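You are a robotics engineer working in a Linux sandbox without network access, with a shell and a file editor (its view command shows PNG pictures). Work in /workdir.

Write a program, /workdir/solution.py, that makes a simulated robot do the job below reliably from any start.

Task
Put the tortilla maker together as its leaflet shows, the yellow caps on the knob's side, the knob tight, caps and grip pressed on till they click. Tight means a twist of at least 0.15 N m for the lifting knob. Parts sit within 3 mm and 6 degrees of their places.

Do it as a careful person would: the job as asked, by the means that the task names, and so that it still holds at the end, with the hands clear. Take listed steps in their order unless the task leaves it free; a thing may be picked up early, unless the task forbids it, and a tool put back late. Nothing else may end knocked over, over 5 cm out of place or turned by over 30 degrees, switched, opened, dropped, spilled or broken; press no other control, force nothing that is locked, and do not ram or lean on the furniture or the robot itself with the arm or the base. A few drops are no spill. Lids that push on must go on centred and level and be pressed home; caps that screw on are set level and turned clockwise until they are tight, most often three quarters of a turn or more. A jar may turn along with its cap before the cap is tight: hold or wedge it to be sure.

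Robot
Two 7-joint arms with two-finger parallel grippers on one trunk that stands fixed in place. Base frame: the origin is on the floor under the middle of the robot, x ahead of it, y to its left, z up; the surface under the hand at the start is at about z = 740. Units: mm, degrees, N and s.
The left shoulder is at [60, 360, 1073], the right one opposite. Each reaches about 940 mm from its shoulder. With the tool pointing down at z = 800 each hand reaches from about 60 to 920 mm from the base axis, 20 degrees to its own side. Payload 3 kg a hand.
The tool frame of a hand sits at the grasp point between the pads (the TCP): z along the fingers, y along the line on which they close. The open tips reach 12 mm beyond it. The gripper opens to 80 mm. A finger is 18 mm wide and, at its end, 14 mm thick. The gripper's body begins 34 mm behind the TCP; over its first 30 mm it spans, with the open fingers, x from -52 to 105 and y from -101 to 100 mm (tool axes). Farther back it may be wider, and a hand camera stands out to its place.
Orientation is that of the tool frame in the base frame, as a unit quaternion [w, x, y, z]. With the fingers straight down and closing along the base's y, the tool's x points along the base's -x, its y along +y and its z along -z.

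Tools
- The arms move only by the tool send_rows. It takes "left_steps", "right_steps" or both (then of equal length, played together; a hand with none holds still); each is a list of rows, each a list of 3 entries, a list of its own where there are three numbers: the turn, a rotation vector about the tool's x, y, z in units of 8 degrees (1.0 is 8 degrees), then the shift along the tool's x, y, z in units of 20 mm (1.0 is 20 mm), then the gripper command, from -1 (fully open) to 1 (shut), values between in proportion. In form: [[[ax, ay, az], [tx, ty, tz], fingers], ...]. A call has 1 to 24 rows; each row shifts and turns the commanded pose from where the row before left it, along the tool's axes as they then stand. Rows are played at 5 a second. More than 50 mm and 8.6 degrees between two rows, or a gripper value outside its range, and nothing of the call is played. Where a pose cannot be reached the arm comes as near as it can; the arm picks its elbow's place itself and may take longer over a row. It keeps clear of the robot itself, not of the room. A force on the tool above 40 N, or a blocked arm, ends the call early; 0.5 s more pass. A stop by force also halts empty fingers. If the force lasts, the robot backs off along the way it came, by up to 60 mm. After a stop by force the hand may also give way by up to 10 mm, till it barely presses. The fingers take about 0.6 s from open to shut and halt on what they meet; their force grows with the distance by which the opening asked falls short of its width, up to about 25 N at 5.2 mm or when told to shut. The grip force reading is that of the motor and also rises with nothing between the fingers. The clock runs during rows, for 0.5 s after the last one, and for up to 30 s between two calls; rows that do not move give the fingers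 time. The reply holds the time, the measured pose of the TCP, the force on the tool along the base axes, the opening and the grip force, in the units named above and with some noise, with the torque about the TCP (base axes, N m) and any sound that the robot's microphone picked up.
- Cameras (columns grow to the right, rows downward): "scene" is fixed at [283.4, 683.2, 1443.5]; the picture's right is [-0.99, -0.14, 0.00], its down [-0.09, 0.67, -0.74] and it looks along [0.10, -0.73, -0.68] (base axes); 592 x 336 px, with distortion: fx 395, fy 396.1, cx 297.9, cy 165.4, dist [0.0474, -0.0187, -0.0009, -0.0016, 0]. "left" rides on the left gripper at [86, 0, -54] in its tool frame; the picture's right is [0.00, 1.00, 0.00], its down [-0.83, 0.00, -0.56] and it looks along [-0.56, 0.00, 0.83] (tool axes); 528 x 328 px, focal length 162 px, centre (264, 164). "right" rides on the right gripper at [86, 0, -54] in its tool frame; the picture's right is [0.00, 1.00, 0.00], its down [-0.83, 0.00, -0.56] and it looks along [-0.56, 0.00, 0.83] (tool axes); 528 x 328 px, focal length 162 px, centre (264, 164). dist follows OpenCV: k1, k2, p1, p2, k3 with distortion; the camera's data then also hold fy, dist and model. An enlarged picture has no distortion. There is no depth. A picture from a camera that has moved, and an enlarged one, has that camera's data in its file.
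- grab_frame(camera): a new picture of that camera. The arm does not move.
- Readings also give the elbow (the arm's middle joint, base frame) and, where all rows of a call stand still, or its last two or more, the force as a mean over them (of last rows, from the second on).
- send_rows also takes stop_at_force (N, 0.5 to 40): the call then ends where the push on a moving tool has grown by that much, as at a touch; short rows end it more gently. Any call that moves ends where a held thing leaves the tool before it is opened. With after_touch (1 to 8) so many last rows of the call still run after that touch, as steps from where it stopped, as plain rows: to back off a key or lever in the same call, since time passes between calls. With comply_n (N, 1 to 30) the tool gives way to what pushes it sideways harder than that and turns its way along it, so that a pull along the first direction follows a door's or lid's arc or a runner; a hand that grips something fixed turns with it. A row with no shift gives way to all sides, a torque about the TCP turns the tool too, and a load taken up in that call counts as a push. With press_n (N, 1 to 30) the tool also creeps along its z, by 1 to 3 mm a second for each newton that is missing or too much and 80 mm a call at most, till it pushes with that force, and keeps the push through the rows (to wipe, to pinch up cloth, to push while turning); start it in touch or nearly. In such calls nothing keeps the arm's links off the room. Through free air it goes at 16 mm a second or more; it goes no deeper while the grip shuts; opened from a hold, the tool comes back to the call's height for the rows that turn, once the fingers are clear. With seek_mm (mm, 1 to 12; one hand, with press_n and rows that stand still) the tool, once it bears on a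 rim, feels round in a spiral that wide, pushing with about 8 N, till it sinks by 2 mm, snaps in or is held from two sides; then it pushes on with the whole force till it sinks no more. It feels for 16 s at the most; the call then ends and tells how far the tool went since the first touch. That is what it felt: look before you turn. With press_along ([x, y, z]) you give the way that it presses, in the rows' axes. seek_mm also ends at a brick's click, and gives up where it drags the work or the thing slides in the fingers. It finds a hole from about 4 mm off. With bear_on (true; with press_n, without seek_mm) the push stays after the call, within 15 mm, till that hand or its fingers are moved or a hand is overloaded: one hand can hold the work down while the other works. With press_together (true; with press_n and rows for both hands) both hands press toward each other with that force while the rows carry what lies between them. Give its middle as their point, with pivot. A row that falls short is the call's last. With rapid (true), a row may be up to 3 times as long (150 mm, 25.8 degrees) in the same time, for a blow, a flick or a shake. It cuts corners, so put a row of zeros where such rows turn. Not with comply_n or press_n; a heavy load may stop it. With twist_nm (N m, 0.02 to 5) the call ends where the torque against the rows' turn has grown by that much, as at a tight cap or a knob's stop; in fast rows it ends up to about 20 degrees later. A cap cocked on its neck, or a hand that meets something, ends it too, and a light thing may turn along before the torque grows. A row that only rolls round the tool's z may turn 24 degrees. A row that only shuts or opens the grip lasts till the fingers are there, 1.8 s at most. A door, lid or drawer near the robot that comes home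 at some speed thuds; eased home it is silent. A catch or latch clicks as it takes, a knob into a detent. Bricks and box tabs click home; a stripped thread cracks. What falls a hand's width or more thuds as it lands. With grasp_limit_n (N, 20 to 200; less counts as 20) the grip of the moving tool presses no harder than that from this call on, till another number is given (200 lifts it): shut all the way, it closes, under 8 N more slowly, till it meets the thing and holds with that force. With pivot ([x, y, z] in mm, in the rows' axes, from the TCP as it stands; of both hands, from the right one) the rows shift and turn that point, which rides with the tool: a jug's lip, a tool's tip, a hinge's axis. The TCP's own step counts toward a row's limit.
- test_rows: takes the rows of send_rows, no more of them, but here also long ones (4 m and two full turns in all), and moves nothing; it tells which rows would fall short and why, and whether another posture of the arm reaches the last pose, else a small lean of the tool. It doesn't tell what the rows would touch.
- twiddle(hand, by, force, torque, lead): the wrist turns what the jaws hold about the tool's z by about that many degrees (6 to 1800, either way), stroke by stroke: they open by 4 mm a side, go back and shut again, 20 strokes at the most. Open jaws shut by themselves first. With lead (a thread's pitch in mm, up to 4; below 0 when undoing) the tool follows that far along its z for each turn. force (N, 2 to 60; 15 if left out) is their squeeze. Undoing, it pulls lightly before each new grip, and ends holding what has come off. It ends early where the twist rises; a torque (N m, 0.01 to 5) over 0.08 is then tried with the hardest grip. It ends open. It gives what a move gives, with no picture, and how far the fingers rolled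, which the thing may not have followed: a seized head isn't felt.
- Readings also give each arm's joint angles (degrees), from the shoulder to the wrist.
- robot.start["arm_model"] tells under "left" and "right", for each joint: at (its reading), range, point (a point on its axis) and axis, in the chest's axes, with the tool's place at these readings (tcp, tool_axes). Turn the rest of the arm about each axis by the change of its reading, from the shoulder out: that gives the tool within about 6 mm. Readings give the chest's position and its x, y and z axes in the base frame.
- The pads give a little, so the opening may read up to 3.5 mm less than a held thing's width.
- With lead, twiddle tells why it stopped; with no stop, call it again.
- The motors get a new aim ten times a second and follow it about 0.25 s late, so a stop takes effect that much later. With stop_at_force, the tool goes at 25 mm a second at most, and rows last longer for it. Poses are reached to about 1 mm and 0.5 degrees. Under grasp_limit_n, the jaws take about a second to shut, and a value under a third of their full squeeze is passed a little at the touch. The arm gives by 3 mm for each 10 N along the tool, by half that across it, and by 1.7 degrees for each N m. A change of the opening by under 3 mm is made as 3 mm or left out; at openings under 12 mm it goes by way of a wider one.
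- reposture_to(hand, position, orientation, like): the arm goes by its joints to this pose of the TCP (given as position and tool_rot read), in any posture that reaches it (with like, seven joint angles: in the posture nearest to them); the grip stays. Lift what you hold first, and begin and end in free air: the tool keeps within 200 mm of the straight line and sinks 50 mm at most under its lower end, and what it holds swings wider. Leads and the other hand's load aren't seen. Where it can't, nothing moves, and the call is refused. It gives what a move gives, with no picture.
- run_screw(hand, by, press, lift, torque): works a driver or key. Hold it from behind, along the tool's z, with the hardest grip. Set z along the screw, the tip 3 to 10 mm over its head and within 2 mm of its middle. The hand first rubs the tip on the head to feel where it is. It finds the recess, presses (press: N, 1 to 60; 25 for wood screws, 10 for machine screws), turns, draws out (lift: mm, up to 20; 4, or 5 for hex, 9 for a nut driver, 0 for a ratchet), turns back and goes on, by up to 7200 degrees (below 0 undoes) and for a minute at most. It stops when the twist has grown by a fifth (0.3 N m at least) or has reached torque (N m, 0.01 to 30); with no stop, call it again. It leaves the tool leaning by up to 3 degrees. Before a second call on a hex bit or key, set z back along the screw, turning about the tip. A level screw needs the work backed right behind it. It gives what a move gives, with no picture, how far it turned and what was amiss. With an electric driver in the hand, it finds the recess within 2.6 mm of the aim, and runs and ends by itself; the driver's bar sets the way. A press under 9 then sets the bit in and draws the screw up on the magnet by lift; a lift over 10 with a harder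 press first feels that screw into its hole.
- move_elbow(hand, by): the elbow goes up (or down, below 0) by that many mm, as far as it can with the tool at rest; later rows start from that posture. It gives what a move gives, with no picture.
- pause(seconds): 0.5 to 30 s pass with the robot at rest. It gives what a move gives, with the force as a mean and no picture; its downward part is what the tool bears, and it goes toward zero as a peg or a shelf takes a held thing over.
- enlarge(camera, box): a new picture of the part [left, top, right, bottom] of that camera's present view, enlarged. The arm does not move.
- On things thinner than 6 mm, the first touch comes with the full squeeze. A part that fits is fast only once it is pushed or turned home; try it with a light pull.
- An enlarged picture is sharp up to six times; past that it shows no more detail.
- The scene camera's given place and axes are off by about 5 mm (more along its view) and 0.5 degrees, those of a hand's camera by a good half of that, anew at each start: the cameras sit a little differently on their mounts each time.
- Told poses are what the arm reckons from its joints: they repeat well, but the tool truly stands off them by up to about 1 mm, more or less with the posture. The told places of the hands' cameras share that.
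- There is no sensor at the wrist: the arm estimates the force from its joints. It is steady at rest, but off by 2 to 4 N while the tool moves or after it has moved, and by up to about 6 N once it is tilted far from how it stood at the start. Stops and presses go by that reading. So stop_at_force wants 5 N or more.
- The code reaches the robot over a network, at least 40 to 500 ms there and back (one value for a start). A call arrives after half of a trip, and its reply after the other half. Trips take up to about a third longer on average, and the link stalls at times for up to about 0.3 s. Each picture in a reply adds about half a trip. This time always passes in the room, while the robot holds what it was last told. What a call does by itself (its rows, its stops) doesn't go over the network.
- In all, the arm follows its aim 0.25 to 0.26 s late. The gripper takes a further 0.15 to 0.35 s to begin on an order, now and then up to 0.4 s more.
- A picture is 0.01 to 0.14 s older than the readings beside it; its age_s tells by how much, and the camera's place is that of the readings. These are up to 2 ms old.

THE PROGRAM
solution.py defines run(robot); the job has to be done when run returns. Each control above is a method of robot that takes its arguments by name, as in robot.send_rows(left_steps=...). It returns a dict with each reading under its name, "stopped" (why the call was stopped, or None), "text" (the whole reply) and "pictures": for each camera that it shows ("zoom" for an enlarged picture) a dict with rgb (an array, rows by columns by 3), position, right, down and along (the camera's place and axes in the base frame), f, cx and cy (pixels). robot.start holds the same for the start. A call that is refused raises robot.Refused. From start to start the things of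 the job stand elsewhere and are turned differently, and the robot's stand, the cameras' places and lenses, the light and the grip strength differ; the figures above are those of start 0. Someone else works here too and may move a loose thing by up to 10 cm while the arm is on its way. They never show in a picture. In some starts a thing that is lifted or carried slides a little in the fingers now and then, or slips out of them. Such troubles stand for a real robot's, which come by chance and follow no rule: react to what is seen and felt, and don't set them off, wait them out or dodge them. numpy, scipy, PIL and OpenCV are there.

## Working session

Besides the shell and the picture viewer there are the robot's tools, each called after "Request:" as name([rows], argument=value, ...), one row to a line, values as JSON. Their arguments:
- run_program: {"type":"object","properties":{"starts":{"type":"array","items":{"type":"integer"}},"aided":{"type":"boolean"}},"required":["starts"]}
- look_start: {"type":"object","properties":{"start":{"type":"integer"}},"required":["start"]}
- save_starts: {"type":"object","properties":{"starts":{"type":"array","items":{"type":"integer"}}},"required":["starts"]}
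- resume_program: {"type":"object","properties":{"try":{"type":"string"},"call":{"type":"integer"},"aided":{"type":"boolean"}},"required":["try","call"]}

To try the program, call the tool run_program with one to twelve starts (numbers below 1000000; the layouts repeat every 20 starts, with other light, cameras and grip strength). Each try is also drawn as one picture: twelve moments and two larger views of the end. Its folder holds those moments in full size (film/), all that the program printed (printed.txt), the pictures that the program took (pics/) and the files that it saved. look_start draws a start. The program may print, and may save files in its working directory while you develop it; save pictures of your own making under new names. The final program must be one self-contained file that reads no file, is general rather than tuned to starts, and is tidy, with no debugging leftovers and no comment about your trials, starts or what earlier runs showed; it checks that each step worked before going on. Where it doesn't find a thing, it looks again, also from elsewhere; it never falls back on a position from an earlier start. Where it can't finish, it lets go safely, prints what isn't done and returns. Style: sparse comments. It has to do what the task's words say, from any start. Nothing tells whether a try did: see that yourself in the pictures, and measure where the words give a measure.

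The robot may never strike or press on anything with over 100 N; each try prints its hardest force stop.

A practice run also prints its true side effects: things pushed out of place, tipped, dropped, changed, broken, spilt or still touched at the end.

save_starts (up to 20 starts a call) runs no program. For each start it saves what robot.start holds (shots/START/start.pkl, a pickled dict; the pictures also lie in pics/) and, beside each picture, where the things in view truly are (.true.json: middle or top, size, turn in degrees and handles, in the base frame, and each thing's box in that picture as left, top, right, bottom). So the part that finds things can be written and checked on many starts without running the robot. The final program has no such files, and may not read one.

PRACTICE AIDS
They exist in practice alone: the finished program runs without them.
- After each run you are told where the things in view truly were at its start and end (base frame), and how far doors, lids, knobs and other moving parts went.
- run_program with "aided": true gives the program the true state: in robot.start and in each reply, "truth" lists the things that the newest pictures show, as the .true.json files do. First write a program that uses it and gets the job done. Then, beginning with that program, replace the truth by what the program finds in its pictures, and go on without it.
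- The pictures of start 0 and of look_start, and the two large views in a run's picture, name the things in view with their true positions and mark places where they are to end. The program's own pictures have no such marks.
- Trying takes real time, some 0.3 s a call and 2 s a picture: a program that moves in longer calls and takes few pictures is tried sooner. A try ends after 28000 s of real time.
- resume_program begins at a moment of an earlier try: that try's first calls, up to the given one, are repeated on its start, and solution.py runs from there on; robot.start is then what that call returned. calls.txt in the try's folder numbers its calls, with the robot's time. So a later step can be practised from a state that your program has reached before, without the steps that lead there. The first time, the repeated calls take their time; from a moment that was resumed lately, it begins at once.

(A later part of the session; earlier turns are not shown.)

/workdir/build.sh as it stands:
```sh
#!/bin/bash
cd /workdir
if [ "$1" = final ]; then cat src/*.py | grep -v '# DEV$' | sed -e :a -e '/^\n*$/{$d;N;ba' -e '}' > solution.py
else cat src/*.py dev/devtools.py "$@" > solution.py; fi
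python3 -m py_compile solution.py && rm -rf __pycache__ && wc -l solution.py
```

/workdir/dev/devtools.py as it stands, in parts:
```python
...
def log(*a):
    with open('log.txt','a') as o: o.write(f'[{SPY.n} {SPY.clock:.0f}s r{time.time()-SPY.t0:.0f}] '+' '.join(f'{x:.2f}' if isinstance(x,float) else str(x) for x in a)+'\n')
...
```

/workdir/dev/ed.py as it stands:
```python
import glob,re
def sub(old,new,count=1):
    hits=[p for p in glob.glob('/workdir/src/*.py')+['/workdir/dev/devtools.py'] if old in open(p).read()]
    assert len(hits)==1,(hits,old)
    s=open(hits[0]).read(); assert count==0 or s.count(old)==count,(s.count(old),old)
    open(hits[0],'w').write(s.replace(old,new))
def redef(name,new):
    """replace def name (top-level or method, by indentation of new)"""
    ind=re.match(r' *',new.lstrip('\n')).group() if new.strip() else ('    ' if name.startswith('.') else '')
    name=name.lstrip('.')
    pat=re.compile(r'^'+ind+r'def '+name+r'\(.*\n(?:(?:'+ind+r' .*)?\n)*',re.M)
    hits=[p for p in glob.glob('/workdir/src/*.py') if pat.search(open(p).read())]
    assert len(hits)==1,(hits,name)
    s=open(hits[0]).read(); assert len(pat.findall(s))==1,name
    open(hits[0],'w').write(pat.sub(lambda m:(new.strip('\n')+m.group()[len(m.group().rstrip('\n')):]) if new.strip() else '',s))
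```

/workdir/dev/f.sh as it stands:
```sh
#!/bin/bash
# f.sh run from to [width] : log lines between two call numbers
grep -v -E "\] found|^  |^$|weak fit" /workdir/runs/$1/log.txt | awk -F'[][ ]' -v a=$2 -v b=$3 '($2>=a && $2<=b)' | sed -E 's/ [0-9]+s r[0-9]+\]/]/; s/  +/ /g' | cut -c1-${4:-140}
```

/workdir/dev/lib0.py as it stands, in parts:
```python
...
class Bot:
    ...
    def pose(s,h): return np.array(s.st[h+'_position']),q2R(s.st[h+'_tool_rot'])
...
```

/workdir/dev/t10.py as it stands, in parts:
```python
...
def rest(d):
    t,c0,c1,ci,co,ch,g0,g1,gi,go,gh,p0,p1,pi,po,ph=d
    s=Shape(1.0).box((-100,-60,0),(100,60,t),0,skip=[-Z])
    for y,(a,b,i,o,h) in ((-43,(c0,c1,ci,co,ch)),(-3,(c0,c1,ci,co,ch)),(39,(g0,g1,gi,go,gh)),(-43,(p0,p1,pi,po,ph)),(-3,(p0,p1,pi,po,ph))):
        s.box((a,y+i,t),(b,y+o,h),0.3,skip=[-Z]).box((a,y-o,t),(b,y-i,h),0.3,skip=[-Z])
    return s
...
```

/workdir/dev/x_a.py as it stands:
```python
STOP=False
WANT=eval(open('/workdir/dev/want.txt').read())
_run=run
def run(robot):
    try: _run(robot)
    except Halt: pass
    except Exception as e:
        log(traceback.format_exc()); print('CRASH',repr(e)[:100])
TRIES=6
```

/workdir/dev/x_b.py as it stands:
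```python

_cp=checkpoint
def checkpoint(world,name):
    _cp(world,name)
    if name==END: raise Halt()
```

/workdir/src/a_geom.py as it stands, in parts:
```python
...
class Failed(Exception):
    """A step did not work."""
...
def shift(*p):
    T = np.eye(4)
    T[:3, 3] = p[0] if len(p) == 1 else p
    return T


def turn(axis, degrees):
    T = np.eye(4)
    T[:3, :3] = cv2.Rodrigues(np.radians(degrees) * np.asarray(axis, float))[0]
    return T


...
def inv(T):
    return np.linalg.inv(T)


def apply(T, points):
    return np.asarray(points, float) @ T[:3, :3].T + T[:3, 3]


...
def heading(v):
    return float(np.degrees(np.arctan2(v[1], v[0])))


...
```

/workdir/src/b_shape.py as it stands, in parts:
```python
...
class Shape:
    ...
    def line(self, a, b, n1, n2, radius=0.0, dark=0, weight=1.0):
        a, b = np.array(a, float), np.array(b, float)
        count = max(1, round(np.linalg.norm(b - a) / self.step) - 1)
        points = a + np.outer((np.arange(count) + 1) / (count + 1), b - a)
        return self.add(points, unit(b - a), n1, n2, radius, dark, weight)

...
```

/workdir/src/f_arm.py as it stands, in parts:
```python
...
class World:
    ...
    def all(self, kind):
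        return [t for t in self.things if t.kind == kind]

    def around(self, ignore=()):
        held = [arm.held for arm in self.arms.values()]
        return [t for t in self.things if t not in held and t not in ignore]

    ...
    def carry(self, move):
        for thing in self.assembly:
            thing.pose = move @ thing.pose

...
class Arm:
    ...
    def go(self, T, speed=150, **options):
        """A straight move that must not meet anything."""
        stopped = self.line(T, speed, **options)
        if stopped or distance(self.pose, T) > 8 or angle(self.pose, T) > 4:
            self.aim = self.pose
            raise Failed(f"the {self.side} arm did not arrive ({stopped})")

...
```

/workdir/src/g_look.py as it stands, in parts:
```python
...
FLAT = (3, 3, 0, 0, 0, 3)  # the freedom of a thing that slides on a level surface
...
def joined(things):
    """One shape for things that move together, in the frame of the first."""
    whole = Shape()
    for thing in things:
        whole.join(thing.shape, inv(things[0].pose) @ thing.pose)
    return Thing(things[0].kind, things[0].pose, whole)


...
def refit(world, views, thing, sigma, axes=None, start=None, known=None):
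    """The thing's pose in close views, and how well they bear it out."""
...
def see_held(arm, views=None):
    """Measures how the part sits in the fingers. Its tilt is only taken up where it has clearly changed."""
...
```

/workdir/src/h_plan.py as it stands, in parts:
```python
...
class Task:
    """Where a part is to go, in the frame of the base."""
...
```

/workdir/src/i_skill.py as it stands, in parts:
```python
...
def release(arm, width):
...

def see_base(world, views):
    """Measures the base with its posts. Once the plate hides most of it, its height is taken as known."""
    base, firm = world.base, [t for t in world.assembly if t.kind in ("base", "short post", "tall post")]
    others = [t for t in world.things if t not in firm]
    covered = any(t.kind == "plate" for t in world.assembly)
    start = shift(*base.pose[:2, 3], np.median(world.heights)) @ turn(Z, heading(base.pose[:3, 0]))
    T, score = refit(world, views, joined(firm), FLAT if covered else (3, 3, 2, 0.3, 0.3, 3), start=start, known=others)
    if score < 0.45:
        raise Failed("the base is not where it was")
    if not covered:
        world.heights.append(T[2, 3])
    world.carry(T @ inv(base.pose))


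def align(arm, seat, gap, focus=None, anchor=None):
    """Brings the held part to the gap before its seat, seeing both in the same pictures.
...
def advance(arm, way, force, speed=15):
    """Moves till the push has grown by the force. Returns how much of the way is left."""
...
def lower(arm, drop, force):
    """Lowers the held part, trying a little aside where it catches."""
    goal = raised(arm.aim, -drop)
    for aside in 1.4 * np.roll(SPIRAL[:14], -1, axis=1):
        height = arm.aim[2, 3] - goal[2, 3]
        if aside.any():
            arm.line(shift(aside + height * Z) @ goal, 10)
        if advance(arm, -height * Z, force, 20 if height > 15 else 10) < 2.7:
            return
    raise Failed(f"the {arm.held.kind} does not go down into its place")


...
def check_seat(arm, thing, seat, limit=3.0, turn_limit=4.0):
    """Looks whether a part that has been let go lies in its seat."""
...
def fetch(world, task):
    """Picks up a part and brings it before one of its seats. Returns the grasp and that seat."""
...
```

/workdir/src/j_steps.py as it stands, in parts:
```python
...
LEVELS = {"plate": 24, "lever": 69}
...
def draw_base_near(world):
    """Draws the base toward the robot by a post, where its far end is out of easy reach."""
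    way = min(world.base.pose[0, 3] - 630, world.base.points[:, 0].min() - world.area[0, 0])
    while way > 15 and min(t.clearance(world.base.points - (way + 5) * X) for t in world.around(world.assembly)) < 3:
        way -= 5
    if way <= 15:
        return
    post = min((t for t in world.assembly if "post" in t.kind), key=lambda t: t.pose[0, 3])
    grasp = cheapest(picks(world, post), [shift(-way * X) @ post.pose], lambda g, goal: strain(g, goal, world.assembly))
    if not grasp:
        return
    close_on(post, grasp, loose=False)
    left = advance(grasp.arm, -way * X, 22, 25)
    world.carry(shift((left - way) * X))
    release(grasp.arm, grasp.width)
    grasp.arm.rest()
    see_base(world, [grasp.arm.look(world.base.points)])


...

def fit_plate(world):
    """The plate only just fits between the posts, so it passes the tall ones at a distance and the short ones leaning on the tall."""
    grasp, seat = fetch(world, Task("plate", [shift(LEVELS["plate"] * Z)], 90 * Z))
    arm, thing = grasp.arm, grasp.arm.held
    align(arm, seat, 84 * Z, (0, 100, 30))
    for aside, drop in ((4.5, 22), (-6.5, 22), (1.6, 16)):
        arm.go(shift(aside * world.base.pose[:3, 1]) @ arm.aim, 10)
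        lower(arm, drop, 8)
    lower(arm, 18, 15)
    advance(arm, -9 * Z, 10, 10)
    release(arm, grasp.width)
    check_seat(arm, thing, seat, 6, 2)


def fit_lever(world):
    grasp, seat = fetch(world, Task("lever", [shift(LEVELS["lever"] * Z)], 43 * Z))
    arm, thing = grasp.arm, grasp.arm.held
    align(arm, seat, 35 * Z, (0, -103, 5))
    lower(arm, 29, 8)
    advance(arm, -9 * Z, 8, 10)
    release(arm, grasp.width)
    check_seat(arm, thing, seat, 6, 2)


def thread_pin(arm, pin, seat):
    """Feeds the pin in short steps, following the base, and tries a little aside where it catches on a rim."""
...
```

Request:
resume_program(try="038_start87", call=260)

```text
start 87: the program ran to its end; ended at 551 s after 149 calls; force stops 0; side effects: none; picture: runs/039_start87/film.png
truly, at the start (base frame, mm): tortilla maker base middle [654.0, -82.0, 752.0], turned -83.0 degrees; press liner middle [735.0, -284.0, 751.0], turned -90.0 degrees; short press post middle [476.0, -142.0, 773.0], turned 66.0 degrees; short press post middle [617.0, 384.0, 773.0], turned 31.0 degrees; tall press post middle [450.0, 287.0, 785.0], turned 23.0 degrees; tall press post middle [451.0, 72.0, 785.0], turned 145.0 degrees; pressing plate middle [708.0, 144.0, 762.0], turned 177.0 degrees; press lever middle [747.0, 294.0, 751.0], turned -94.0 degrees; hinge pin middle [498.0, -306.0, 755.0], turned 17.0 degrees; hinge pin middle [536.0, -294.0, 755.0], turned 17.0 degrees; lifting knob middle [802.0, -403.0, 754.0], turned 39.0 degrees; pin cap middle [523.0, -393.0, 755.0], turned 17.0 degrees; pin cap middle [561.0, -381.0, 755.0], turned 17.0 degrees; lever grip middle [587.0, -319.0, 759.0], turned 17.0 degrees; pin rest middle [549.0, -330.0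, 747.0], turned -73.0 degrees; post holder middle [530.0, 147.0, 750.0], turned -90.0 degrees
truly, at the end (base frame, mm): tortilla maker base middle [635.0, -83.0, 752.0], turned -81.0 degrees; press liner middle [638.0, -97.0, 771.0], turned -81.0 degrees; short press post middle [734.0, -42.0, 781.0], turned 99.0 degrees; short press post middle [741.0, -94.0, 781.0], turned -81.0 degrees; tall press post middle [537.0, -124.0, 793.0], turned -82.0 degrees; tall press post middle [529.0, -73.0, 793.0], turned -81.0 degrees; pressing plate middle [650.0, -81.0, 786.0], turned -82.0 degrees; press lever middle [747.0, 294.0, 751.0], turned -94.0 degrees; hinge pin middle [498.0, -306.0, 755.0], turned 17.0 degrees; hinge pin middle [536.0, -294.0, 755.0], turned 17.0 degrees; lifting knob middle [802.0, -403.0, 754.0], turned 39.0 degrees; pin cap middle [523.0, -393.0, 755.0], turned 17.0 degrees; pin cap middle [561.0, -381.0, 755.0], turned 17.0 degrees; lever grip middle [587.0, -319.0, 759.0], turned 17.0 degrees; post holder middle [530.0, 147.0, 750.0], turned -90.0 degrees; pin rest middle [549.0, -330.0, 747.0], turned -73.0 degrees
319 the plate is not in its place
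```

```bash
cd /workdir; dev/f.sh 039_start87 260 420 150 | grep -v route | sed 's/advance//; s/moved//' | head -50; ls runs/039_start87/pics | wc -l
```

```text
[260] CHECKPOINT 8
[260] take plate left [707.54 144.16 762. ] 2.24 [-127.28 127.28 0. ]
[265] inspect plate [(0.59, 350)] [ 0.44 -0.52 0. ] 0.08
[267]  [ -0. 0. -25.]  [ -0.1 -0.2 -24.5] left 0.50 [-0.4 1.1 0.9] False
[268] closed 30.00 40.8 [-0.4 -0.6 -0.4]
[279] align plate daim [ 2.14 0.7 -6.98] 0.51 hold [ 4.13 0.05 37.33] base [635.6 -81.78 738.53] [ -0.05 -0.02 -81.1 ]
[284] align plate daim [-0.19 0.41 0.02] 0.33 hold [ 4.13 -0.02 37.38] base [635.43 -81.55 738.52] [ -0.05 -0.05 -80.83]
[287]  [ -0. -0. -22.]  [ 0.1 0.1 -22. ] left 0.00 [ 1.4 0.5 -4.2] False
[289]  [ -0. -0. -22.]  [ 0.6 0.1 -21.3] left 0.70 [ 1. 0. -3.3] False
[291]  [ -0. -0. -16.]  [ 0. -0.4 -13.6] left 2.40 [-1.1 -1.2 0.7] False
[292] > send_rows stopped in row 5 (left hand): the force on the tool changed by as much as was asked; now lies on the row's line, as far along as 
[292]  [ -0. -0. -18.]  [ -1.5 -0.5 -10.6] left 7.40 [-3.6 -0.4 -2.1] True
[294] > send_rows stopped in row 4 (left hand): the force on the tool changed by as much as was asked; now lies on the row's line, as far along as 
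[294]  [-0. -0. -7.42]  [ 0.4 -0.5 0. ] left 7.42 [-6. -1.7 -3.6] True
[296] > send_rows stopped in row 4 (left hand): the force on the tool changed by as much as was asked; now lies on the row's line, as far along as 
[296]  [-0. -0. -7.42]  [-0.1 0.6 0.1] left 7.52 [-3.1 -0.8 -2. ] True
[298] > send_rows stopped in row 4 (left hand): the force on the tool changed by as much as was asked; now lies on the row's line, as far along as 
[298]  [-0. -0. -7.52]  [ 0. -0.1 -0.2] left 7.32 [-5.1 -1.4 -1.1] True
[300] > send_rows stopped in row 4 (left hand): the force on the tool changed by as much as was asked; now lies on the row's line, as far along as 
[300]  [-0. -0. -7.32]  [-0.2 0.1 -0.2] left 7.12 [-3.5 0.7 -0.4] True
[302] > send_rows stopped in row 4 (left hand): the force on the tool changed by as much as was asked; now lies on the row's line, as far along as 
[302]  [-0. -0. -7.12]  [-0.1 0.3 -0.1] left 7.02 [-3. -1.3 -0.7] True
[304] > send_rows stopped in row 4 (left hand): the force on the tool changed by as much as was asked; now lies on the row's line, as far along as 
[304]  [-0. -0. -7.02]  [ 0.4 -0.9 0.1] left 7.12 [-6.9 -0.8 -2.1] True
[306] > send_rows stopped in row 4 (left hand): the force on the tool changed by as much as was asked; now lies on the row's line, as far along as 
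[306]  [-0. -0. -7.12]  [-0.1 0.1 -0.2] left 6.92 [-1.5 -1.2 -2.8] True
[308] > send_rows stopped in row 4 (left hand): the force on the tool changed by as much as was asked; now lies on the row's line, as far along as 
[308]  [-0. -0. -6.92]  [ 0. -0.3 -0.4] left 6.52 [-2.4 0.7 -0.5] True
[310]  [-0. -0. -6.52]  [ 0.1 -0.9 -0.1] left 6.42 [-6.2 2. 7.2] False
[312]  [-0. -0. -0.]  [-0.8 0.3 -0.7] left 0.00 [-2.6 -0.3 6.6] False
[313] > send_rows stopped in row 3 (left hand): the force on the tool changed by as much as was asked; now lies on the row's line, as far along as 
[313]  [-0. -0. -9.]  [-0.1 0.6 -0.1] left 8.90 [-0.6 -0.7 -4.7] True
[319] check plate 0.89 [ 1.61 0.24 16.2 ] [ 9.7 0.18 -0.22]
[319] FAILED Failed('the plate is not in its place') 
[319] CHECKPOINT f319
[372] follow_base 0.56 2.05 1.00
[372] take plate right [650.92 -79.76 801.45] 1.42 [127.28 127.28 -0. ]
[377] inspect plate [(0.97, 301)] [-0.16 -0.42 0.32] 0.12
[379]  [ 4.21 0.71 -24.63]  [ 4.4 1. -24.8] left -0.21 [-0.1 -1. 0.1] False
[380] closed 30.00 41.5 [ 0. -2. -0.2]
[389] align plate daim [ 0.08 -0.18 -5.89] 0.22 hold [-3.17 0.21 34.77] base [635.19 -82.82 738.82] [ 0. -0. -81.52]
[394] align plate daim [-0.04 0. 0.23] 0.03 hold [-3.16 0.15 34.74] base [635.18 -82.76 739.07] [ 0.01 -0.01 -81.53]
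[397]  [ -0. -0. -22.]  [ -0.2 -0.4 -22.5] left -0.50 [-0.2 -0.5 -3.8] False
[399]  [ -0. -0. -22.]  [ 0.6 -0.7 -23. ] left -1.00 [ 1.2 -1.8 -4. ] False
[401]  [ -0. -0. -16.]  [ 0. -0.3 -16.8] left -0.80 [-1. 0.1 -3.3] False
[402]  [ -0. -0. -18.]  [ 0.4 0.5 -17.3] left 0.70 [ 0. -0.8 -4.3] False
[403]  [-0. -0. -9.]  [ 0.2 -0.1 -6.1] left 2.90 [-0.7 -0.5 0.4] False
[409] check plate 0.90 [ 0.25 0. -0.79] [ 0.06 0.06 -0.03]
[409] CHECKPOINT 9
110
```

```bash
cd /workdir && ls runs/039_start87 | grep -E "fit_0(284|394)"; python3 -c "
import cv2,glob,numpy as np
f=sorted(glob.glob('runs/039_start87/fit_0284*base*'))+sorted(glob.glob('runs/039_start87/fit_0394*base*'))
im=np.vstack([cv2.imread(x)[:,:1056] for x in f]); cv2.imwrite('view/out.png',im)"
```

```text
fit_0284_005_plate.jpg
fit_0284_006_base.jpg
fit_0394_013_plate.jpg
fit_0394_014_base.jpg
```

View /workdir/view/out.png

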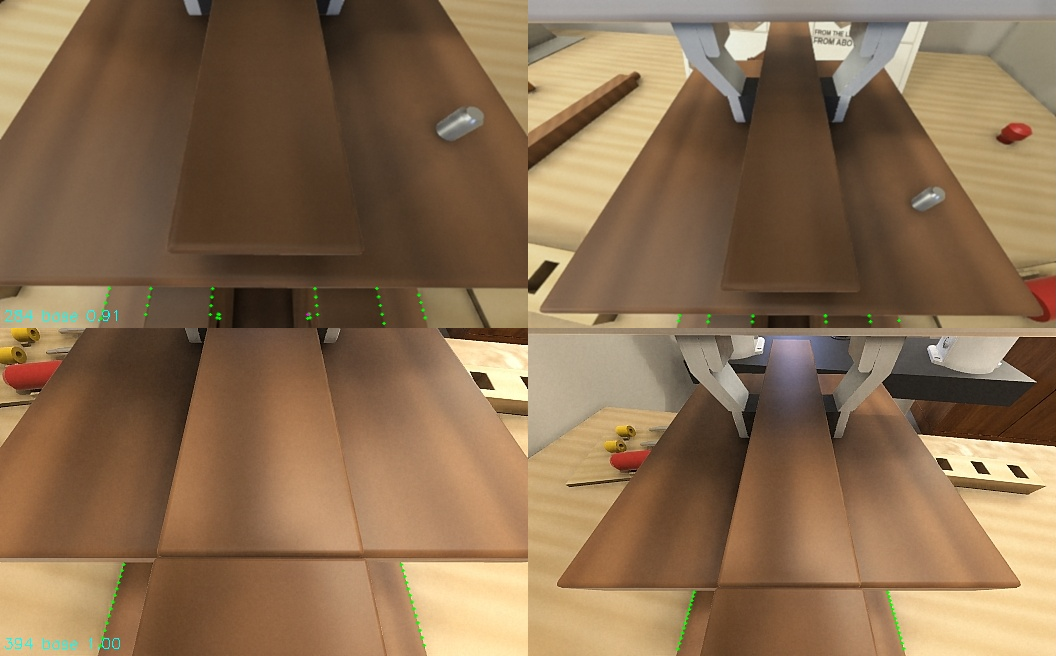

